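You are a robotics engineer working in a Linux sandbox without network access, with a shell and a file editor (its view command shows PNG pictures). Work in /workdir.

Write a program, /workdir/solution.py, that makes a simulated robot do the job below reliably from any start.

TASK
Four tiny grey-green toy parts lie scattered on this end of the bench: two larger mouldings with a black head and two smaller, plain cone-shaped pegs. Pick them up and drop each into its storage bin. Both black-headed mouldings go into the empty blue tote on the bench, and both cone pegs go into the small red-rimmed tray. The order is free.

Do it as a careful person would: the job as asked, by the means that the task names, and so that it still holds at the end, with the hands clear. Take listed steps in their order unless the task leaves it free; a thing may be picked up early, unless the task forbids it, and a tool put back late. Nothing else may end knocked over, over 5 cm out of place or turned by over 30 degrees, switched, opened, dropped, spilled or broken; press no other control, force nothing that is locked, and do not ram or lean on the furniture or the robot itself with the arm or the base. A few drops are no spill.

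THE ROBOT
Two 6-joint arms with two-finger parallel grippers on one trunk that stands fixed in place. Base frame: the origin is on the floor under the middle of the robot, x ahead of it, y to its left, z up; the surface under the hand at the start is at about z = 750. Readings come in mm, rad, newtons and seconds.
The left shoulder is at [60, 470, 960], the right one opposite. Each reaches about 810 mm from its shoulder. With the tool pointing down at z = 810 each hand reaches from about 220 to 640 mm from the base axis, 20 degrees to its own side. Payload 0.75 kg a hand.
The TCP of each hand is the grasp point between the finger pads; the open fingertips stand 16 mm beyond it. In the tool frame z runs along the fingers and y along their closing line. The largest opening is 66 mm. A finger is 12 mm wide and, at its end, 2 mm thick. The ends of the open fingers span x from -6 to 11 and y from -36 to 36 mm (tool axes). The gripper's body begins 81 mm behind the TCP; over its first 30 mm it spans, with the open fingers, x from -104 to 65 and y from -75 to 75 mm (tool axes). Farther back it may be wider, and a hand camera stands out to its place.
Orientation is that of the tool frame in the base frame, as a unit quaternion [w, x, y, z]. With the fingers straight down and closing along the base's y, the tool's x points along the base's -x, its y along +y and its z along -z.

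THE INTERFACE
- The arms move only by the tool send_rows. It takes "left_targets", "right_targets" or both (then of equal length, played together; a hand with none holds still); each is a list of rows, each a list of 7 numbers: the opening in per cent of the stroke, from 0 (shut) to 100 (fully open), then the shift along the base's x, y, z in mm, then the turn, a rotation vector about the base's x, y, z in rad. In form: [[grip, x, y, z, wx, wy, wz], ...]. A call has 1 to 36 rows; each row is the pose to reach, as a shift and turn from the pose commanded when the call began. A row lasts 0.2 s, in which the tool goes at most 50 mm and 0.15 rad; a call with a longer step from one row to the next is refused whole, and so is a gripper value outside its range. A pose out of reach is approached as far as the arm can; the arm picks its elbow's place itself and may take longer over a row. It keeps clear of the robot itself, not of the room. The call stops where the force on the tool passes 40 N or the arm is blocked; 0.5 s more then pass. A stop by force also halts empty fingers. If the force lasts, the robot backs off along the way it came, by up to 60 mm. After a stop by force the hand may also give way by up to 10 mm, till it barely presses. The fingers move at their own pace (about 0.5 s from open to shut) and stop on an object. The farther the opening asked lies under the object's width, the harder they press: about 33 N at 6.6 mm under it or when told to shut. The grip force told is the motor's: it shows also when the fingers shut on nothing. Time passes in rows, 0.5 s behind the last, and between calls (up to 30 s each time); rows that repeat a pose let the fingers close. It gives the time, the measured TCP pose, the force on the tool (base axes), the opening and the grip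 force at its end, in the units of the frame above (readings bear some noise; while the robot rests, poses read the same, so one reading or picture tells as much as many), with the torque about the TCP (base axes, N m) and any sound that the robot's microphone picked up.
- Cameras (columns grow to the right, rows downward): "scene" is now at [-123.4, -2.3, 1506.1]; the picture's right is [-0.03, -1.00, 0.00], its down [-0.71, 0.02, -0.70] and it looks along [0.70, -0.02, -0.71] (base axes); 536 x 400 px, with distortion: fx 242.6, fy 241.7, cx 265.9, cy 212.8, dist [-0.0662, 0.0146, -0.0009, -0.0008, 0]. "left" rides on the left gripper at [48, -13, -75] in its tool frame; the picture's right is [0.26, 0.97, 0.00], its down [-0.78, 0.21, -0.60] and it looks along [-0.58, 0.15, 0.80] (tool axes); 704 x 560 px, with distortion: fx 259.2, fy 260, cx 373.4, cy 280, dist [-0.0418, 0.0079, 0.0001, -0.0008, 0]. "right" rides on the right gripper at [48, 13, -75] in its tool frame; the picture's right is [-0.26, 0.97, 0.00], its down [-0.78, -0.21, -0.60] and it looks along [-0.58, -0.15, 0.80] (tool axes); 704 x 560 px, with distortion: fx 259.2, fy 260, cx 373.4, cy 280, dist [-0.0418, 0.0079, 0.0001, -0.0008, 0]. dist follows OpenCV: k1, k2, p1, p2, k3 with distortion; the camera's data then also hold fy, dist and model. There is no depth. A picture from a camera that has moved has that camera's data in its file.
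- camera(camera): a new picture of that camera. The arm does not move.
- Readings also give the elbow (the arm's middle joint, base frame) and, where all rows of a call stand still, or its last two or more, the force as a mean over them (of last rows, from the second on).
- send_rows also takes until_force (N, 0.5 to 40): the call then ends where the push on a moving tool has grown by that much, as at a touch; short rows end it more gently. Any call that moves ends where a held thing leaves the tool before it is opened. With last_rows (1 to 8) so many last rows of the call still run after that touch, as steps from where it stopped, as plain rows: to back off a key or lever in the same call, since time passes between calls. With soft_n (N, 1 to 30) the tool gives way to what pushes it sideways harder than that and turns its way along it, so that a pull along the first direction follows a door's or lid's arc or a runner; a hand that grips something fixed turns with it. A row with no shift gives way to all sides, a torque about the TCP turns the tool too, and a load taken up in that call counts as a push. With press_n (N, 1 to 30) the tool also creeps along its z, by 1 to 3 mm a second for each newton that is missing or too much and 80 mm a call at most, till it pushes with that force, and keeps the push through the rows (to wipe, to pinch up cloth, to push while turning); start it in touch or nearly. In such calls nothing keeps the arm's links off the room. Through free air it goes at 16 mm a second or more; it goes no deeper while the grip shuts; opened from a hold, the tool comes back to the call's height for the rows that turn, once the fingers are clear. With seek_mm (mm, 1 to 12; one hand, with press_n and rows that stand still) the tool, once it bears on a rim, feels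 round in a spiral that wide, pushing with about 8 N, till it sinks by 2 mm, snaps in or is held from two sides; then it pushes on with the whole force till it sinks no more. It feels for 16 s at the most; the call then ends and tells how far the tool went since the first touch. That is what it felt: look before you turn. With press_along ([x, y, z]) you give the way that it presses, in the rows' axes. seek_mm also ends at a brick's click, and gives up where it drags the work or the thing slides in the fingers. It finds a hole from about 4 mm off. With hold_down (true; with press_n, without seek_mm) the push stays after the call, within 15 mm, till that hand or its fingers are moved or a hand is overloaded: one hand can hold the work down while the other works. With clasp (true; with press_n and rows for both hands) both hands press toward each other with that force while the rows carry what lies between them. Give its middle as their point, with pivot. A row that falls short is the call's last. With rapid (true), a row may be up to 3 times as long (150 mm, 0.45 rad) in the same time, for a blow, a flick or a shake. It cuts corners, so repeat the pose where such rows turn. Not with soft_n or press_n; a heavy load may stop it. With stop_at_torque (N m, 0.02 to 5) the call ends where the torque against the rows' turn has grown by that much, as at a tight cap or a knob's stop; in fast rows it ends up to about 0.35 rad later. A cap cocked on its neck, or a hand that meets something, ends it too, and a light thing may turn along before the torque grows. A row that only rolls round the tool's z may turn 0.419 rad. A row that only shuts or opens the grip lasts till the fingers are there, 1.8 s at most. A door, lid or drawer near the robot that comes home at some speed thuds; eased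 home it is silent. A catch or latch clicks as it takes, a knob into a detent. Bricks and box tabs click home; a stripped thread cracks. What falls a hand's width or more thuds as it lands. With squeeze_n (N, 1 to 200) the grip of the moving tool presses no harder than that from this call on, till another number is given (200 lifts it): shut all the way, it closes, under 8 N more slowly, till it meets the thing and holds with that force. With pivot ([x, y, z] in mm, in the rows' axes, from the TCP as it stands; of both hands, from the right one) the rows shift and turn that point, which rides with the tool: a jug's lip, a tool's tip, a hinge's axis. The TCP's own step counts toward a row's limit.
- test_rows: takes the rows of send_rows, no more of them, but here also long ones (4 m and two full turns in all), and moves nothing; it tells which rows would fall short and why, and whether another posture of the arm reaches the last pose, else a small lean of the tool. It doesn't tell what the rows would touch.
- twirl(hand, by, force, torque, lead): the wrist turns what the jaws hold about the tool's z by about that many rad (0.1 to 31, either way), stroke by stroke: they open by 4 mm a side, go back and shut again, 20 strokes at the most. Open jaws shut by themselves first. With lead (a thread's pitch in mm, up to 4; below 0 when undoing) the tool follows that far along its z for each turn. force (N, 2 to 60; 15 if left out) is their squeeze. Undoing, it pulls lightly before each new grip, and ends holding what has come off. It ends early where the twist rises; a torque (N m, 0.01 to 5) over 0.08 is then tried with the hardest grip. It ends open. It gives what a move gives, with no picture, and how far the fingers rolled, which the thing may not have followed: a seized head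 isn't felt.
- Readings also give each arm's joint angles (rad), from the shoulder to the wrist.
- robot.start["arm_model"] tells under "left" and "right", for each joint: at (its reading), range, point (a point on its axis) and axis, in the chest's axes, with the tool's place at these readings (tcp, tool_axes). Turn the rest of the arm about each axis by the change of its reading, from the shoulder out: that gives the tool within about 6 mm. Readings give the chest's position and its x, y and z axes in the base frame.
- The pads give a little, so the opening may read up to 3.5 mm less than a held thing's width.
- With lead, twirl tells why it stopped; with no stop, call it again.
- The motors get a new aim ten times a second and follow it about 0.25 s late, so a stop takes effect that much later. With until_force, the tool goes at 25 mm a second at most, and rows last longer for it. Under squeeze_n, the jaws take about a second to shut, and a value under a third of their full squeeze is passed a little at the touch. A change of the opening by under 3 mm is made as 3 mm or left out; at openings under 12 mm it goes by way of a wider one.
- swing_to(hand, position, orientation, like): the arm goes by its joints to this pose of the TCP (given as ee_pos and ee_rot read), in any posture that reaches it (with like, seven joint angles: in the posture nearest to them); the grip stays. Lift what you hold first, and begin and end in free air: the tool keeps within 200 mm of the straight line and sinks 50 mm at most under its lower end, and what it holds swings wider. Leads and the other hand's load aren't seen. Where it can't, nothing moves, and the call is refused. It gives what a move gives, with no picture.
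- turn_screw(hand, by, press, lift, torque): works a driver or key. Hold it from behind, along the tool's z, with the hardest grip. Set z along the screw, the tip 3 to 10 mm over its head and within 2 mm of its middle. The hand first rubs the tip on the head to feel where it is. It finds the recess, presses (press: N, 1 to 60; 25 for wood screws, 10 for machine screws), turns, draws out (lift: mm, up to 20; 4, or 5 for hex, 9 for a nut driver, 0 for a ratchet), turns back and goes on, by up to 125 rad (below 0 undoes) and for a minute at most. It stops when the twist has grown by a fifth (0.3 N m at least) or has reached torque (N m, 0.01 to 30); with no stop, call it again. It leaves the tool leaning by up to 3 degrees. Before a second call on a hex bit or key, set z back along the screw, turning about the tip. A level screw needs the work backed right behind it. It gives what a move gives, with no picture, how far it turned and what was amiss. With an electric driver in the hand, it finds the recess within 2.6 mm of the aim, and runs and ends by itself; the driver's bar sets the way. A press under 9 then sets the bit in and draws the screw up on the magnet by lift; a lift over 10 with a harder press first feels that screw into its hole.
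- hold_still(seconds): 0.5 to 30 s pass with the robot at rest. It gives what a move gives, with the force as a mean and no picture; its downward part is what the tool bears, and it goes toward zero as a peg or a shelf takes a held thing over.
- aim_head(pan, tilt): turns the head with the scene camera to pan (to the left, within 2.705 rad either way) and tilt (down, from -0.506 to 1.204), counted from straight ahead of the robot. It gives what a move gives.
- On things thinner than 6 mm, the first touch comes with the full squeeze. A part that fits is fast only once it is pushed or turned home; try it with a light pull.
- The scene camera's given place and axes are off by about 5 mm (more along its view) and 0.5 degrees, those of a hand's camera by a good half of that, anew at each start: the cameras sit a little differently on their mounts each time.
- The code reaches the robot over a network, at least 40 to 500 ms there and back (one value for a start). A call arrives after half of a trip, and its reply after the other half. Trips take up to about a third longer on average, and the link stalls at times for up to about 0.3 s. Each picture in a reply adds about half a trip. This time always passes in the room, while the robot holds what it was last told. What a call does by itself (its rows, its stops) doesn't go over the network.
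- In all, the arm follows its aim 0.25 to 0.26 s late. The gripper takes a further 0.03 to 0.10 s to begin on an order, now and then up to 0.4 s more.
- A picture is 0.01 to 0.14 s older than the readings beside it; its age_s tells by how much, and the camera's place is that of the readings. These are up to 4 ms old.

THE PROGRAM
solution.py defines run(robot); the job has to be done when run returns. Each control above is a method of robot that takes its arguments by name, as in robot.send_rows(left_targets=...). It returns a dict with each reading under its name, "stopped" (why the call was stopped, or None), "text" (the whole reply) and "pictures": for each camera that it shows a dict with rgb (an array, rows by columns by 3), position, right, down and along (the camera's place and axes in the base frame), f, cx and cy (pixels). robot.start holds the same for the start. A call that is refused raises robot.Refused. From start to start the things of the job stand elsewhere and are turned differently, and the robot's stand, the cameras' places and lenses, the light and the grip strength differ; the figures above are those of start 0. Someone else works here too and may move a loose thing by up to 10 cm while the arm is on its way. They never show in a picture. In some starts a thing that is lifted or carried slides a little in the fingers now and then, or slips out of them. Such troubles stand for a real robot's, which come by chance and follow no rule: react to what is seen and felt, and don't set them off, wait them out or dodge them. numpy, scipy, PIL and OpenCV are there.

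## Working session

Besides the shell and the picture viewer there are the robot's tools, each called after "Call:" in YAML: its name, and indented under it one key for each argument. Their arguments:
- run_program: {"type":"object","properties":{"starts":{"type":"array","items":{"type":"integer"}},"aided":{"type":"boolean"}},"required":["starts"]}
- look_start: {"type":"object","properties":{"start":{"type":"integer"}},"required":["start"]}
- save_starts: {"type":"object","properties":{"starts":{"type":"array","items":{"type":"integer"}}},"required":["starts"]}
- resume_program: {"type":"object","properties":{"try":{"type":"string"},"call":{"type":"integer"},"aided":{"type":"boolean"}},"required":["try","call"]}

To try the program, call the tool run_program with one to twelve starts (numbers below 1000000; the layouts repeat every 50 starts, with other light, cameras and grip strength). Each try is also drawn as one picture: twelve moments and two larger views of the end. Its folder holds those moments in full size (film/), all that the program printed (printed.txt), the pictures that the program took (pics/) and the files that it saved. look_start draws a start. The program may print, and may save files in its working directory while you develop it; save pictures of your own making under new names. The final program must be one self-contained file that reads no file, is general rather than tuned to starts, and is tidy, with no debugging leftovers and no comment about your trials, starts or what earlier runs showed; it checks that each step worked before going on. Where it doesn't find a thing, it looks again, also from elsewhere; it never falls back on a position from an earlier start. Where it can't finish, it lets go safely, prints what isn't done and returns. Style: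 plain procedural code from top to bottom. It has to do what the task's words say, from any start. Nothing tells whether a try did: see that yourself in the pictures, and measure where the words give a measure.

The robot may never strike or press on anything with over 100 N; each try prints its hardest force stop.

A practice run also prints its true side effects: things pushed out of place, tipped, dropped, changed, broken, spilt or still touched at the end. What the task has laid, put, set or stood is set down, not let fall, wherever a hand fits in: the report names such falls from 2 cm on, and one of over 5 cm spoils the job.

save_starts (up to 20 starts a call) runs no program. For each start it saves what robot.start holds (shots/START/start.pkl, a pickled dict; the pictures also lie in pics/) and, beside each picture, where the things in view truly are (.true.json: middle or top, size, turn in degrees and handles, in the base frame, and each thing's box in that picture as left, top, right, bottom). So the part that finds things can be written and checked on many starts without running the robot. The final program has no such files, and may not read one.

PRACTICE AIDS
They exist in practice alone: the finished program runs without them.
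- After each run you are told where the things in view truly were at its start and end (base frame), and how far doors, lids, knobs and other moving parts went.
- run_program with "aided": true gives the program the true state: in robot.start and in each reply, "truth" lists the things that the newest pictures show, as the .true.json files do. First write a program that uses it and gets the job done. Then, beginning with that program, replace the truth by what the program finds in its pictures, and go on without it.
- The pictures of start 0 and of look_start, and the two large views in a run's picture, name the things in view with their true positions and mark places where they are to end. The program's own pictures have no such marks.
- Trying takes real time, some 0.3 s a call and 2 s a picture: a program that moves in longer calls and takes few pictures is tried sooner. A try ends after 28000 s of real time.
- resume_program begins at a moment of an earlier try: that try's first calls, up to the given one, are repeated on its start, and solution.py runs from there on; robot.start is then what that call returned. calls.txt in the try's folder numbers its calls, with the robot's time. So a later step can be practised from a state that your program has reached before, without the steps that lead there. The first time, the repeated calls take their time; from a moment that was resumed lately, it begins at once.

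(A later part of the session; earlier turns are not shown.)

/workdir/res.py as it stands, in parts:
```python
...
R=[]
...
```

```bash
cd /workdir && cat > res3.py <<'EOF'
from res import *
for r in R:
    r['end']='ok' if r.get('low',{}).get('f',0)>0.8 else 'lost' if r['shut']['f']>0.8 else '-'
    r['far']=np.linalg.norm(np.subtract(r['open']['c'],r['before']['c']))
    if r['open']['c'][2]<752 and r['far']<40: r['o']='tunnel' if r['shut']['c'][2]<752 else 'latetunnel'
    r['spike']='force on' in r.get('lost','')
print(len(R),dict(collections.Counter(r['run'][9:] for r in R)))
C=collections.defaultdict(collections.Counter)
for r in R: C[r['cond']][r['o']+'/'+r['end']]+=1
for k in sorted(C):
    X=[r for r in R if r['cond']==k]
    print(k,sum(C[k].values()),dict(sorted(C[k].items())),'spikes',sum(r['spike'] for r in X),'f',np.percentile([r['shut']['f'] for r in X if r['shut']['f']>0.8],[10,50,90,100]),'dur',np.median([r['shut']['t']-r['before']['t'] for r in X]).round(1))
for r in sorted(R,key=lambda r:r['cond']):
    if r['far']>50 or r['d']>15 or 'tunnel' in r['o'] or r['spike'] or '-a' in sys.argv:
        print(r['run'][9:],r['n'],r['cond'],'%-10s %-4s rel %s tw %3.0f dip %.1f st %d fz %4.1f slide %.1f w %s f %.1f tilt %s d %.0f far %.0f'%(r['o'],r['end'],r['rel'][:2],r['twist'],r['tdip'],r.get('stalls',-1),r['shut']['fz'],np.linalg.norm(np.subtract(r['shut']['tip'],r['before']['tip'])),[r[k]['w'] for k in ('shut','risen','low') if k in r],r['shut']['f'],[r[k]['tilt'] for k in ('shut','risen','low','open') if k in r],r['d'],r['far']),r.get('lost','')[11:45])
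EOF
python3 res3.py runs/028*
```

```text
345 {'107': 20, '117': 38, '120': 40, '126': 19, '129': 33, '135': 23, '137': 28, '54': 38, '56': 36, '66': 16, '72': 33, '82': 21}
P 114 {'held/lost': 7, 'held/ok': 91, 'other/-': 9, 'other/ok': 1, 'overturned/ok': 4, 'tunnel/-': 2} spikes 6 f [1.9 3.2 4.1 4.6] dur 2.3
Q 111 {'held/lost': 8, 'held/ok': 88, 'other/-': 4, 'other/ok': 1, 'overturned/ok': 6, 'tunnel/ok': 3, 'upright/ok': 1} spikes 5 f [ 2.   3.3  4.3 23.2] dur 2.4
S 120 {'held/lost': 11, 'held/ok': 92, 'other/-': 8, 'overturned/ok': 5, 'tunnel/-': 3, 'upright/-': 1} spikes 8 f [2.4 3.5 4.3 8.5] dur 4.4
117 13 P held       ok   rel [-3.8  0.1] tw  -2 dip 3.5 st 0 fz -0.5 slide 1.1 w [13.0, 13.0, 13.0] f 3.2 tilt [87, 87, 86, 82] d 2 far 51 
120 4 P held       ok   rel [-0.5 -1.3] tw  -2 dip 4.6 st 0 fz -0.7 slide 0.1 w [13.1, 13.1, 13.1] f 3.2 tilt [84, 83, 85, 82] d 1 far 63 
120 7 P other      ok   rel [ 0.6 -0.6] tw   2 dip 4.0 st 0 fz -1.3 slide 0.5 w [13.2, 13.2, 13.2] f 0.5 tilt [83, 83, 83, 82] d 1 far 54 
120 9 P other      -    rel [-1.9 -0.1] tw  -2 dip 3.9 st -1 fz -0.4 slide 1.8 w [12.1] f 0.2 tilt [81, 82] d 2 far 4 row 2 (left hand): the force on th
120 12 P other      -    rel [-1.3 -1.6] tw  -2 dip 3.8 st -1 fz  0.4 slide 1.5 w [13.3] f 0.0 tilt [81, 82] d 3 far 15 row 1 (left hand): the force on th
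126 2 P other      -    rel [-0.6 -1.4] tw   2 dip 4.0 st -1 fz  3.2 slide 0.8 w [13.2] f 0.4 tilt [81, 82] d 3 far 172 row 1 (left hand): the force on th
135 18 P held       lost rel [-2.  -2.5] tw   0 dip 4.4 st -1 fz  2.4 slide 1.2 w [12.5] f 0.9 tilt [80, 180] d 2 far 6 row 2 (left hand): the force on th
137 7 P other      -    rel [-2.1 -0.8] tw   1 dip 3.7 st -1 fz  2.6 slide 1.6 w [13.2] f 0.2 tilt [81, 82] d 2 far 50 row 1 (left hand): the force on th
66 0 P tunnel     -    rel [-0.4  0.2] tw   1 dip 4.0 st 0 fz  0.7 slide 1.0 w [12.0, 12.0] f 0.0 tilt [90, 90, 90] d 5 far 5 
72 25 P held       ok   rel [-2.  -0.6] tw   2 dip 4.4 st 0 fz -0.5 slide 1.1 w [13.3, 13.3, 13.3] f 2.3 tilt [86, 84, 87, 82] d 1 far 62 
72 31 P other      -    rel [-0.1 -0.3] tw   0 dip 3.7 st -1 fz -3.0 slide 1.4 w [12.2] f 0.6 tilt [81, 82] d 2 far 6 row 2 (left hand): the force on th
82 15 P tunnel     -    rel [-1.6 -3.1] tw   2 dip 3.3 st 0 fz  0.6 slide 2.5 w [11.0, 11.0] f 0.1 tilt [90, 90, 90] d 5 far 5 
120 6 Q tunnel     ok   rel [-3.9 -2.9] tw   0 dip 4.2 st 0 fz  0.9 slide 3.5 w [0.0, 0.0, 0.0] f 12.6 tilt [90, 90, 90, 90] d 8 far 8 
120 37 Q other      -    rel [-1.4 -0.8] tw  -1 dip 3.9 st -1 fz  2.4 slide 4.7 w [1.7] f 0.1 tilt [82, 82] d 7 far 7 row 1 (left hand): the force on th
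129 18 Q other      -    rel [-1.7 -1.4] tw   2 dip 3.8 st -1 fz -1.1 slide 2.0 w [13.3] f 0.0 tilt [82, 82] d 2 far 4 row 1 (left hand): the force on th
135 6 Q overturned ok   rel [-3.1  0.4] tw   2 dip 4.1 st 0 fz -0.9 slide 1.8 w [13.1, 13.1, 13.1] f 4.3 tilt [105, 105, 105, 82] d 3 far 90 
135 12 Q held       lost rel [-0.7 -1.1] tw   0 dip 3.8 st -1 fz  1.0 slide 0.7 w [12.5] f 1.9 tilt [81, 82] d 2 far 9 row 1 (left hand): the force on th
137 24 Q tunnel     ok   rel [1.2 0.2] tw   2 dip 3.7 st 0 fz  0.9 slide 1.3 w [0.0, 0.0, 0.0] f 20.4 tilt [90, 90, 90, 90] d 8 far 8 
54 24 Q held       ok   rel [-1.4 -0.1] tw   3 dip 4.1 st 0 fz -0.2 slide 2.3 w [13.3, 13.3, 13.3] f 3.6 tilt [64, 64, 65, 82] d 2 far 755 
56 14 Q other      -    rel [0.2 1.2] tw  -3 dip 3.9 st -1 fz  3.8 slide 4.8 w [4.0] f 0.2 tilt [82, 82] d 5 far 5 row 1 (left hand): the force on th
56 29 Q other      -    rel [ 0.2 -0.3] tw   1 dip 3.5 st -1 fz -0.2 slide 1.4 w [11.6] f 0.2 tilt [82, 0] d 1 far 11 row 1 (left hand): the force on th
66 15 Q tunnel     ok   rel [-2.1 -2.6] tw   2 dip 3.4 st 0 fz  2.4 slide 0.9 w [0.0, 0.0, 0.0] f 17.1 tilt [90, 90, 90, 90] d 6 far 6 
107 19 S tunnel     -    rel [0.5 2.1] tw  -0 dip 4.3 st -1 fz  1.8 slide 4.4 w [12.0] f 0.0 tilt [90, 90] d 7 far 7 row 16 (left hand): the force on t
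117 8 S tunnel     -    rel [-0.4  0.7] tw  -1 dip 4.0 st -1 fz -0.4 slide 1.9 w [11.0] f 0.1 tilt [90, 90] d 5 far 5 row 10 (left hand): the force on t
126 17 S other      -    rel [ 0.5 -4.7] tw   1 dip 3.4 st -1 fz  0.3 slide 5.7 w [13.0] f 0.0 tilt [5, 5] d 18 far 25 row 15 (left hand): the force on t
135 22 S other      -    rel [1.8 1.4] tw   2 dip 3.5 st -1 fz -1.0 slide 3.9 w [13.1] f 0.2 tilt [59, 60] d 3 far 14 row 14 (left hand): the force on t
137 4 S held       lost rel [-0.9 -0.5] tw  -0 dip 3.8 st -1 fz -1.1 slide 1.7 w [10.9] f 3.3 tilt [82, 82] d 2 far 2 row 13 (left hand): the force on t
137 27 S tunnel     -    rel [-1.2  0.2] tw  -2 dip 4.0 st -1 fz -0.3 slide 2.4 w [11.9] f 0.1 tilt [90, 90] d 5 far 5 row 14 (left hand): the force on t
54 5 S held       lost rel [ 0.9 -2.5] tw  -2 dip 3.7 st -1 fz  0.5 slide 1.5 w [12.6] f 3.8 tilt [81, 82] d 3 far 4 row 12 (left hand): the force on t
54 32 S other      -    rel [-1.8 -0.2] tw   2 dip 3.7 st -1 fz -1.1 slide 1.2 w [12.2] f 0.1 tilt [81, 82] d 2 far 5 row 13 (left hand): the force on t
```

```bash
cd /workdir && cat > res4.py <<'EOF'
from res import *
from scipy.stats import mannwhitneyu
for r in R:
    r['ev']='force on' in r.get('lost','') or r['shut']['c'][2]<752
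    b=r['before']; A=Rotation.from_rotvec(b['rv']).as_matrix(); h=np.radians(r['heading']); sg=np.sign(A[:2,1]@[np.cos(h),np.sin(h)])
    rel=A.T@np.r_[np.subtract(r['aim'][:2],b['tip'][:2]),0]
    r['v']=dict(dip=-np.degrees(np.arcsin(A[2,1]*sg)),lean=np.degrees(np.arcsin(A[2,0])),twist=(np.degrees(np.arctan2(A[1,1],A[0,1]))-b['yaw'])%180-90,across=rel[0],along=rel[1]*sg,fz=b['fz'],sg=sg,w=b['w'],f=b['f'],tilt=b['tilt'],yaw=b['yaw'],first=r.get('first',0))
    r['v']['atw']=abs(r['v']['twist'])
for k in R[0]['v']:
    e=np.array([r['v'][k] for r in R if r['ev']],float); o=np.array([r['v'][k] for r in R if not r['ev']],float)
    print('%-7s'%k,'events',np.percentile(e,[0,10,50,90,100]),'others',np.percentile(o,[0,10,50,90,100]),'p %.3f'%mannwhitneyu(e,o).pvalue)
print(sum(r['ev'] for r in R),len(R))
for r in R:
    if r['ev']: print(r['run'][9:],r['n'],r['o'],{k:round(float(v),1) for k,v in r['v'].items()})
EOF
python3 res4.py runs/028*
```

```text
dip     events [3.3 3.6 3.9 4.1 4.6] others [1.2 3.7 4.  4.3 5. ] p 0.141
lean    events [-0.3 -0.2  0.3  0.6  0.9] others [-1.1 -0.2  0.2  0.6  1.8] p 0.376
twist   events [-2.6 -2.1  0.5  1.9  2.4] others [-36.3  -2.4  -0.1   2.4   4.8] p 0.452
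across  events [-3.  -2.2 -0.2  1.4  1.8] others [-4.6 -2.  -0.1  1.9  3.7] p 0.433
along   events [-3.2 -1.6 -0.8  0.7  2.2] others [-3.2 -1.4 -0.2  1.2  2.8] p 0.075
fz      events [-3.9 -2.1  0.   1.3  1.4] others [-5.1 -1.4  0.2  1.4  2.9] p 0.442
sg      events [-1.  -0.4  1.   1.   1. ] others [-1. -1.  1.  1.  1.] p 0.376
w       events [26.9 27.7 28.1 28.2 28.2] others [26.9 27.6 28.  28.2 28.6] p 0.899
f       events [0.  0.  0.1 0.1 0.2] others [0.  0.  0.1 0.2 1.4] p 0.736
tilt    events [82. 82. 82. 82. 82.] others [77. 82. 82. 82. 82.] p 0.337
yaw     events [-39.  -25.8 -20.   12.1 170. ] others [-179.  -36.  -19.  165.  179.] p 0.849
first   events [0.  0.3 1.  1.  1. ] others [0. 0. 1. 1. 1.] p 0.088
atw     events [0.  0.2 1.3 2.4 2.6] others [ 0.   0.3  1.5  2.8 36.3] p 0.280
24 345
107 19 tunnel {'dip': 4.1, 'lean': 0.2, 'twist': 0.0, 'across': -0.0, 'along': 0.1, 'fz': 0.4, 'sg': 1.0, 'w': 28.0, 'f': 0.1, 'tilt': 82.0, 'yaw': -17.0, 'first': 0.0, 'atw': 0.0}
117 8 tunnel {'dip': 4.1, 'lean': -0.2, 'twist': -1.3, 'across': 1.5, 'along': 0.5, 'fz': 1.3, 'sg': 1.0, 'w': 27.8, 'f': 0.1, 'tilt': 82.0, 'yaw': 161.0, 'first': 1.0, 'atw': 1.3}
120 6 tunnel {'dip': 4.1, 'lean': 0.3, 'twist': 0.7, 'across': -0.8, 'along': 1.4, 'fz': -0.4, 'sg': -1.0, 'w': 28.1, 'f': 0.1, 'tilt': 82.0, 'yaw': -23.0, 'first': 0.0, 'atw': 0.7}
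120 9 other {'dip': 4.1, 'lean': 0.1, 'twist': -2.5, 'across': -1.2, 'along': 0.7, 'fz': -3.9, 'sg': 1.0, 'w': 28.0, 'f': 0.1, 'tilt': 82.0, 'yaw': -15.0, 'first': 1.0, 'atw': 2.5}
120 12 other {'dip': 3.8, 'lean': 0.1, 'twist': -1.7, 'across': -1.7, 'along': -1.3, 'fz': -0.4, 'sg': 1.0, 'w': 28.1, 'f': 0.1, 'tilt': 82.0, 'yaw': -20.0, 'first': 1.0, 'atw': 1.7}
120 37 other {'dip': 3.3, 'lean': 0.9, 'twist': -1.0, 'across': -1.9, 'along': -3.2, 'fz': -1.4, 'sg': 1.0, 'w': 28.0, 'f': 0.0, 'tilt': 82.0, 'yaw': 170.0, 'first': 1.0, 'atw': 1.0}
126 2 other {'dip': 3.9, 'lean': 0.3, 'twist': 1.9, 'across': -0.5, 'along': -1.3, 'fz': 1.2, 'sg': 1.0, 'w': 28.0, 'f': 0.1, 'tilt': 82.0, 'yaw': -22.0, 'first': 1.0, 'atw': 1.9}
126 17 other {'dip': 4.1, 'lean': -0.2, 'twist': 1.1, 'across': 1.8, 'along': 0.7, 'fz': 1.4, 'sg': 1.0, 'w': 27.8, 'f': 0.1, 'tilt': 82.0, 'yaw': -22.0, 'first': 1.0, 'atw': 1.1}
129 18 other {'dip': 4.2, 'lean': 0.3, 'twist': 2.3, 'across': -0.1, 'along': -0.9, 'fz': -2.2, 'sg': 1.0, 'w': 28.2, 'f': 0.1, 'tilt': 82.0, 'yaw': -19.0, 'first': 1.0, 'atw': 2.3}
135 12 held {'dip': 3.8, 'lean': 0.5, 'twist': 0.3, 'across': -1.0, 'along': -1.3, 'fz': 0.3, 'sg': 1.0, 'w': 28.2, 'f': 0.2, 'tilt': 82.0, 'yaw': -1.0, 'first': 1.0, 'atw': 0.3}
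135 18 held {'dip': 4.6, 'lean': 0.5, 'twist': -0.1, 'across': -3.0, 'along': 2.2, 'fz': 0.7, 'sg': -1.0, 'w': 28.2, 'f': 0.0, 'tilt': 82.0, 'yaw': -18.0, 'first': 0.0, 'atw': 0.1}
135 22 other {'dip': 3.7, 'lean': -0.2, 'twist': 1.7, 'across': 0.9, 'along': -0.8, 'fz': -1.6, 'sg': -1.0, 'w': 28.2, 'f': 0.0, 'tilt': 82.0, 'yaw': -27.0, 'first': 1.0, 'atw': 1.7}
137 4 held {'dip': 3.7, 'lean': 0.3, 'twist': 0.4, 'across': -0.2, 'along': -1.4, 'fz': -0.7, 'sg': 1.0, 'w': 28.1, 'f': 0.1, 'tilt': 82.0, 'yaw': -20.0, 'first': 1.0, 'atw': 0.4}
137 7 other {'dip': 3.8, 'lean': 0.5, 'twist': 1.1, 'across': -1.3, 'along': -0.7, 'fz': 1.3, 'sg': 1.0, 'w': 28.1, 'f': 0.0, 'tilt': 82.0, 'yaw': -17.0, 'first': 1.0, 'atw': 1.1}
137 24 tunnel {'dip': 3.9, 'lean': -0.0, 'twist': 1.6, 'across': 1.3, 'along': -0.8, 'fz': 1.0, 'sg': 1.0, 'w': 28.1, 'f': 0.1, 'tilt': 82.0, 'yaw': -39.0, 'first': 1.0, 'atw': 1.6}
137 27 tunnel {'dip': 4.1, 'lean': -0.1, 'twist': -1.4, 'across': 1.0, 'along': -0.6, 'fz': -0.7, 'sg': 1.0, 'w': 28.1, 'f': 0.0, 'tilt': 82.0, 'yaw': -27.0, 'first': 1.0, 'atw': 1.4}
54 5 held {'dip': 4.0, 'lean': -0.3, 'twist': -2.3, 'across': 1.5, 'along': -1.2, 'fz': 1.3, 'sg': 1.0, 'w': 28.0, 'f': 0.1, 'tilt': 82.0, 'yaw': -23.0, 'first': 1.0, 'atw': 2.3}
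54 32 other {'dip': 3.8, 'lean': 0.5, 'twist': 2.4, 'across': -2.4, 'along': -0.1, 'fz': -1.0, 'sg': 1.0, 'w': 28.0, 'f': 0.1, 'tilt': 82.0, 'yaw': -22.0, 'first': 1.0, 'atw': 2.4}
56 14 other {'dip': 4.0, 'lean': 0.2, 'twist': -2.6, 'across': -0.6, 'along': -1.0, 'fz': 0.9, 'sg': 1.0, 'w': 28.1, 'f': 0.1, 'tilt': 82.0, 'yaw': -7.0, 'first': 1.0, 'atw': 2.6}
56 29 other {'dip': 3.7, 'lean': 0.4, 'twist': 0.9, 'across': -0.2, 'along': 0.1, 'fz': -0.2, 'sg': 1.0, 'w': 27.5, 'f': 0.1, 'tilt': 82.0, 'yaw': -20.0, 'first': 1.0, 'atw': 0.9}
66 0 tunnel {'dip': 4.0, 'lean': 0.3, 'twist': 1.2, 'across': 0.4, 'along': -0.5, 'fz': 0.6, 'sg': 1.0, 'w': 26.9, 'f': 0.1, 'tilt': 82.0, 'yaw': -20.0, 'first': 1.0, 'atw': 1.2}
66 15 tunnel {'dip': 3.4, 'lean': 0.6, 'twist': 1.8, 'across': -2.4, 'along': -1.8, 'fz': 1.1, 'sg': 1.0, 'w': 28.0, 'f': 0.1, 'tilt': 82.0, 'yaw': 13.0, 'first': 1.0, 'atw': 1.8}
72 31 other {'dip': 3.9, 'lean': 0.2, 'twist': -0.2, 'across': -0.1, 'along': 0.4, 'fz': -3.6, 'sg': 1.0, 'w': 28.1, 'f': 0.0, 'tilt': 82.0, 'yaw': -20.0, 'first': 1.0, 'atw': 0.2}
82 15 tunnel {'dip': 3.6, 'lean': 0.7, 'twist': 1.3, 'across': 0.4, 'along': -1.6, 'fz': -1.6, 'sg': 1.0, 'w': 27.7, 'f': 0.0, 'tilt': 82.0, 'yaw': 10.0, 'first': 1.0, 'atw': 1.3}
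```

```bash
cd /workdir && ls && wc -l main.py exp15.py rec.py && sed -n 1,330p main.py
```

```text
R.pkl
__pycache__
an1.py
an10.py
an2.py
an3.py
an4.py
an5.py
an6.py
an7.py
an8.py
an9.py
b_0.pkl
b_4.pkl
bins0.py
bins1.py
brief.py
census.py
census2.py
cl2.py
cl3.py
cl4.py
cl5.py
cl6.py
closeup.py
closings.py
col.py
core.py
crops.py
det0.py
dr.py
ds.py
exp1.py
exp10.py
exp11.py
exp12.py
exp13.py
exp14.py
exp15.py
exp2.py
exp3.py
exp4.py
exp5.py
exp6.py
exp7.py
exp8.py
exp9.py
final.py
full.py
kin.py
lib.py
m.txt
main.py
main_v11.py
main_v12.py
main_v13.py
main_v14.py
moved.py
mv2.py
p.txt
patches.pkl
patches2.pkl
pics
rec.py
rec2.py
replay.py
res.py
res2.py
res3.py
res4.py
runs
s_a.pkl
s_b.pkl
shape0.py
sheet.py
shots
solution.py
start0
summ.py
summ.txt
t1.py
t10.py
t11.py
t12.py
t13.py
t14.py
t15.py
t16.py
t2.py
t3.py
t4.py
t5.py
t6.py
t7.py
t8.py
t9.py
tips.py
tr.py
tun.py
v.png
v2.png
  996 main.py
  114 exp15.py
   40 rec.py
 1150 total
"""Puts the two black-headed mouldings into the blue tote and the two cone pegs into the red-rimmed tray.

Lengths are in mm. A hand's pose is the place of the middle of its fingertips and its axes, in the base frame.
"""
from itertools import product
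from types import SimpleNamespace

import cv2
import numpy as np
from scipy.optimize import least_squares
from scipy.spatial.transform import Rotation

# The bench
MAT_Z = 753.0
PART_Z = 756.5
BIN_FLOOR_Z = 756.0
BINS_AREA = (530, 50), (230, 420)  # middle and half size of the stretch of bench that is searched for the bins
RELEASE_GAP = 8.0
EACH_KIND = 2
ROUNDS = 9

# The robot; points of the hand are in its tool frame
STROKE = 66.0
GRIP_OPENING = 28.0
OVERLAP = 1.8
EDGE_WIDTH = 4.4
HOLD_N = 2
OPEN_N = 7
ARM_LENGTH = 606.0
WRIST_REACH = 555.0
TRUNK_FRONT = 136.0
TIP = np.array([3.5, 0.0, 15.5])
TIP_CORNER = np.array([8.5, 0.0, 15.5])
WRIST = np.array([0.0, 0.0, -200.0])
DOWN = np.diag([-1.0, 1.0, -1.0])
FINGER = np.array([(-56, -28, 28, 25), (-10, -12, 14, 10), (15.5, -2.5, 9, 2.5)])  # z, least x, most x, thickness

# The ways a part can rest. It consists of convex pieces, each the hull of discs (x, y, height, radius).
# Its width between the fingers and the cost of that grip go by the twist from its x to the closing line.
# The hand tips along with its x by dip; leaning it further costs lean_cost a degree.
SHAPES = [
    SimpleNamespace(  # flat, x toward the head
        kind="moulding", dip=0, lean_cost=0.05, twists=[0, 15, 30, 42, 55, 65, 78, 90],
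        widths=[16.6, 16.2, 15.4, 15, 14, 13.4, 12.6, 12.4], costs=[1, 1.6, 5, 12, 6, 2.5, 0.6, 0],
        pieces=[[(x, y, height, r) for x, y, r in ((-4.8, 0, 3.7), (-0.9, 2.8, 3.3), (-0.9, -2.8, 3.3))
                 for height in (0.4, 4.4)], [(4.9, 0, 3.6, 2.8), (4.9, 0, 6.5, 2.8)]]),
    SimpleNamespace(  # lying, x toward the pin
        kind="peg", dip=4, lean_cost=0.25, twists=[0, 10, 25, 45, 90],
        widths=[13.1, 13.3, 13.3, 12, 11], costs=[0, 2, 10, 25, 25],
        pieces=[[(-5.8, 4.6, 2.6, 0.9), (-5.8, -4.6, 2.6, 0.9), (-5.5, 0, 6, 0.9), (-6.2, 0, 0.6, 0.9),
                 (1.7, 1.5, 1.9, 0.9), (1.7, -1.5, 1.9, 0.9)], [(1.7, 0, 1.9, 0.9), (5.6, 0, 1.6, 0.9)]]),
    SimpleNamespace(  # standing on its oval base, x across the flat sides
        kind="peg", dip=0, lean_cost=0.15, twists=[0, 10, 25, 90], widths=[5.1, 5.1, 6, 10], costs=[0, 1, 12, 25],
        pieces=[[(0, 3.2, 0.5, 1.8), (0, -3.2, 0.5, 1.8), (0, 1.1, 0.6, 2.8), (0, -1.1, 0.6, 2.8), (0, 0, 9.4, 1.6)],
                [(0, 0, 9.4, 0.9), (0, 0, 12.9, 0.9)]]),
]
FAINT_SCORE, FAIR_SCORE, CLEAR_SCORE = 0.6, 0.8, 0.88  # likeness to a shape: is still there, is a part, gives its place
PATCH_MM = 0.25
PATCH_GRID = np.dstack(np.meshgrid(*[np.arange(-64, 65) * PATCH_MM] * 2))
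PATCH_RADIUS = np.linalg.norm(PATCH_GRID, axis=-1)
CIRCLE = np.c_[np.cos(np.arange(12) * np.pi / 6), np.sin(np.arange(12) * np.pi / 6)]


class Setback(Exception):
    """A step did not work out."""


# ---------------------------------------------------------------- poses and motion

def turn(vector):
    return Rotation.from_rotvec(vector).as_matrix()


def turn_between(axes, goal):
    return Rotation.from_matrix(goal @ axes.T).as_rotvec()


def angle_between(axes, goal):
    return np.linalg.norm(turn_between(axes, goal))


def attitude(yaw, lean=0.0):
    """Tool axes with the fingers down, tipped forward by lean and then turned by yaw (degrees)."""
    return turn([0, 0, np.radians(yaw)]) @ turn([0, -np.radians(lean), 0]) @ DOWN


def drawn_back(tip, axes, height):
    """Where the fingertips are once the hand has risen by this height along its own length."""
    return tip + axes[:, 2] * height / axes[2, 2]


def distance(a, b):
    return np.linalg.norm(np.subtract(a, b), axis=-1)


def read_pose(reading, name):
    w, x, y, z = reading[name + "_ee_rot"]
    return np.array(reading[name + "_ee_pos"], float), Rotation.from_quat([x, y, z, w]).as_matrix()


def camera_axes(picture):
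    return Rotation.from_matrix(np.array([picture["right"], picture["down"], picture["along"]]).T).as_matrix()


def new_arm(robot, name, side):
    picture = robot.start["pictures"][name]
    place, axes = read_pose(robot.start, name)
    model = robot.start["arm_model"][name]
    chest = np.array(robot.start["chest position"])
    return SimpleNamespace(
        robot=robot, name=name, side=side, model=model, chest=chest, shoulder=chest + model["point"][1],
        reading=robot.start, opening=STROKE, squeeze=OPEN_N, parked=False, cast=(0, 0), offsets=np.zeros(6), tracks=[],
        mount_place=axes.T @ (picture["position"] - place), mount_axes=axes.T @ camera_axes(picture),
        mount_shift=np.zeros(3), mount_known=False, last_grip=None)


def other_arm(job, arm):
    return next(other for other in job.arms if other is not arm)


def joint_lines(arm):
    """A point on each joint's axis and its direction, in the base frame."""
    lines, axes, origin = [], np.eye(3), arm.chest
    for at, point, axis, angle in zip(arm.model["at"], np.array(arm.model["point"]), np.array(arm.model["axis"]),
                                      arm.reading[arm.name + "_joint angles"]):
        if axis.any():
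            lines.append([origin + axes @ point, axes @ axis])
            step = turn(axis * (angle - at))
            origin, axes = origin + axes @ (point - step @ point), axes @ step
    return np.array(lines)


def pose_error(lines, offsets):
    """The rigid motion (turn, shift) from a read pose to the true one, given the joints' offsets."""
    axes, shift = np.eye(3), np.zeros(3)
    for j in reversed(range(6)):
        point, step = lines[..., j, 0, :], turn(lines[..., j, 1, :] * offsets[j])
        axes, shift = step @ axes, point + (step @ (shift - point)[..., None])[..., 0]
    return axes, shift


def tip_pose(arm):
    place, axes = read_pose(arm.reading, arm.name)
    error, shift = pose_error(joint_lines(arm), arm.offsets)
    return error @ (place + axes @ TIP) + shift, error @ axes


def row_to(arm, tip, axes):
    """The shift and turn that take the hand from where it is to this pose."""
    place, now = read_pose(arm.reading, arm.name)
    error, shift = pose_error(joint_lines(arm), arm.offsets)
    axes, tip = error.T @ axes, error.T @ (tip - shift)
    return np.r_[tip - axes @ TIP - place, turn_between(now, axes)]


def targets(arm, rows):
    return {arm.name + "_targets": [[100 * arm.opening / STROKE, *map(float, row)] for row in rows]}


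def send(arm, rows):
    arm.parked = False
    arm.reading = arm.robot.send_rows(**targets(arm, rows), squeeze_n=arm.squeeze)
    if arm.reading["stopped"]:
        raise Setback(arm.reading["stopped"])


def move(arm, tip, axes, step=25.0):
    row = row_to(arm, tip, axes)
    count = int(np.clip(np.ceil(max(np.linalg.norm(row[:3]) / step, np.linalg.norm(row[3:]) / 0.1)), 1, 34))
    send(arm, [row * min(1, i / count) for i in range(1, count + 3)])


def reach(arm, tip, axes, step=25.0):
    """Moves to a pose, and again where friction has left the hand short of it."""
    for _ in range(4):
        move(arm, tip, axes, step)
        miss = distance(tip_pose(arm)[0], tip)
        if miss < 9:
            return
    if miss > 20:
        raise Setback(f"the {arm.name} hand stays {miss:.0f} mm short of its aim")


def set_opening(arm, opening, squeeze=OPEN_N):
    arm.opening, arm.squeeze = opening, squeeze
    send(arm, np.zeros((3, 6)))


def nudge(arm, up):
    send(arm, [[0, 0, up, 0, 0, 0]] * 3)


def grip_width(arm):
    return arm.reading[arm.name + "_grip_width"]


def push_down(arm):
    return arm.reading.get(arm.name + "_mean force", arm.reading[arm.name + "_contact_force"])[2]


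# ---------------------------------------------------------------- pictures

def take_view(camera):
    """A picture as logarithms of its colours, freed of the cast that the grey bench last showed in this camera."""
    picture = camera.robot.camera(camera=camera.name)["pictures"][camera.name]
    red, green, blue = cv2.split(np.log(cv2.GaussianBlur(picture["rgb"].astype(np.float32), (0, 0), 0.6) + 12))
    grey = (green > np.log(80)) & (green < np.log(240)) & (abs(red - green) < 0.25) & (abs(blue - green) < 0.3)
    if grey.sum() > 40000:
        camera.cast = np.median((red - green)[grey]), np.median((blue - green)[grey])
    return SimpleNamespace(
        red=red - camera.cast[0], green=green, blue=blue - camera.cast[1], clear=np.ones(green.shape, bool),
        lens=np.array([[picture["f"], 0, picture["cx"]], [0, picture["fy"], picture["cy"]], [0, 0, 1]]),
        dist=np.array(picture["dist"], float), place=np.array(picture["position"], float), axes=camera_axes(picture))


def look(arm):
    """A picture from the hand's camera, with its corrected pose and a mask of what the fingers leave clear."""
    view = take_view(arm)
    view.lines, view.width = joint_lines(arm), grip_width(arm)
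    view.read_axes = view.axes @ arm.mount_axes.T
    view.read_place = view.place - view.read_axes @ arm.mount_place
    correct_view(arm, view)
    clear = np.uint8(view.clear)
    for side in (-1, 1):
        pixels = project_tool(view, finger_points(view.width, side, FINGER[:, 0]))
        end = pixels[-4:].mean(0)
        outline = np.vstack([pixels, end + 4 * (pixels[:-4] - end)]).clip(-9000, 9000)
        cv2.fillConvexPoly(clear, cv2.convexHull(np.int32(outline)), 0)
    view.clear = cv2.erode(clear, np.ones((3, 3)), borderValue=0) > 0
    return view


def correct_view(arm, view):
    error, shift = pose_error(view.lines, arm.offsets)
    view.tool_place, view.tool_axes = error @ view.read_place + shift, error @ view.read_axes
    view.place = view.tool_place + view.tool_axes @ (arm.mount_place + arm.mount_shift)
    view.axes = view.tool_axes @ arm.mount_axes
    return view


def project(view, points):
    local = (np.reshape(points, (-1, 3)) - view.place) @ view.axes
    x, y = (local[:, :2] / np.maximum(local[:, 2:], 1e-3)).T
    k1, k2, p1, p2, k3 = view.dist
    r = x * x + y * y
    gain = 1 + r * (k1 + r * (k2 + r * k3))
    bent = np.c_[x * gain + 2 * p1 * x * y + p2 * (r + 2 * x * x), y * gain + p1 * (r + 2 * y * y) + 2 * p2 * x * y]
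    return bent * np.diag(view.lens)[:2] + view.lens[:2, 2]


def project_tool(view, points):
    return project(view, view.tool_place + np.reshape(points, (-1, 3)) @ view.tool_axes.T)


def rays_of(view, pixels):
    flat = cv2.undistortPoints(np.reshape(pixels, (-1, 1, 2)).astype(float), view.lens, view.dist)[:, 0]
    return np.c_[flat, np.ones(len(flat))]


def on_plane(view, rays, z):
    rays = rays @ view.axes.T
    return view.place[:2] + rays[..., :2] * (z - view.place[2]) / np.minimum(rays[..., 2:], -1e-6)


def top_views(view, images, centre):
    """The images as seen from straight above, in a square round this place at the parts' height."""
    pixels = project(view, np.dstack([centre + PATCH_GRID, np.full_like(PATCH_RADIUS, PART_Z)]))
    pixels = np.float32(pixels.reshape(PATCH_GRID.shape).clip(-9000, 9000))
    return [cv2.remap(np.float32(image), pixels, None, cv2.INTER_LINEAR) for image in images]


# ---------------------------------------------------------------- calibration

def calibrate_mount(arm, views):
    """Finds the open fingertips in the pictures and shifts the camera's mount to match."""
    view = correct_view(arm, views[-1])
    light = np.mean([np.exp(np.max([v.red, v.green, v.blue], 0)) for v in views], 0)
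    corners = np.array([TIP_CORNER + [0, side * view.width / 2, 0] for side in (-1, 1)])
    found = []
    for corner in corners:
        pixel, shank = project_tool(view, [corner, [0, corner[1], -15]])
        left, top = np.round(pixel).astype(int) - 28
        window = cv2.resize(light[top:top + 57, left:left + 57], None, fx=4, fy=4, interpolation=cv2.INTER_CUBIC)
        dark, bright = np.percentile(window, [5, 70])
        finger = cv2.morphologyEx(np.uint8(window < 0.55 * dark + 0.45 * bright), cv2.MORPH_OPEN, np.ones((5, 5)))
        count, labels, stats, _ = cv2.connectedComponentsWithStats(finger)
        if count < 2:
            return
        points = (np.argwhere(labels == 1 + stats[1:, 4].argmax())[:, ::-1] + 0.5) / 4 - 0.5 + [left, top]
        found.append(points[(points @ (pixel - shank)).argmax()])
    fit = least_squares(lambda shift: (project_tool(view, corners - shift) - found).ravel(), np.zeros(3))
    dbg("mount", arm.name, fit.x, fit.fun)
    if np.linalg.norm(fit.fun) < 2.5 and np.abs(fit.x).max() < 10:
        arm.mount_shift, arm.mount_known = fit.x, True


def calibrate_joints(arm):
    """Fits the joints' offsets so that all sightings of a part that lay still meet at one place on the mat."""
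    tracks = [track for track in arm.tracks if len(track) > 1][-12:]
    if not tracks:
        return
    sightings = [s for track in tracks for s in track]
    owner = np.repeat(np.arange(len(tracks)), [len(track) for track in tracks])
    lines = np.array([s.view.lines for s in sightings])
    origins = np.array([s.view.read_place + s.view.read_axes @ (arm.mount_place + arm.mount_shift) for s in sightings])
    rays = np.array([s.view.read_axes @ arm.mount_axes @ s.ray for s in sightings])
    spread = np.radians([1.0, 0.8, 0.8, 3.0, 2.0, 3.0])

    def misfit(x):
        error, shift = pose_error(lines, x * spread)
        origin, ray = (error @ origins[..., None])[..., 0] + shift, (error @ rays[..., None])[..., 0]
        depth = (PART_Z - origin[:, 2]) / ray[:, 2]
        spots = origin[:, :2] + ray[:, :2] * depth[:, None]
        weights = 1 / (0.8 + 0.004 * depth / -ray[:, 2])
        means = np.array([np.average(spots[owner == k], 0, weights[owner == k] ** 2) for k in range(len(tracks))])
        return np.r_[((spots - means[owner]) * weights[:, None]).ravel(), x]

    fit = least_squares(misfit, arm.offsets / spread, loss="soft_l1")
    arm.offsets = fit.x * spread
    dbg("joints", arm.name, np.degrees(arm.offsets).round(1), len(sightings), fit.fun[:-6].std().round(2))


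# ---------------------------------------------------------------- finding the parts

def part_patch(view, centre):
    """A top view that is 0 on grey or blue ground and about 0.2 on a part; None if the place is partly hidden."""
    cyan, blue, clear = top_views(view, (view.green - view.red, view.blue - view.green, view.clear), centre)
    if clear[PATCH_RADIUS < 8].mean() < 0.9:
        return None
    ground = (PATCH_RADIUS > 11) & (clear > 0.5)
```

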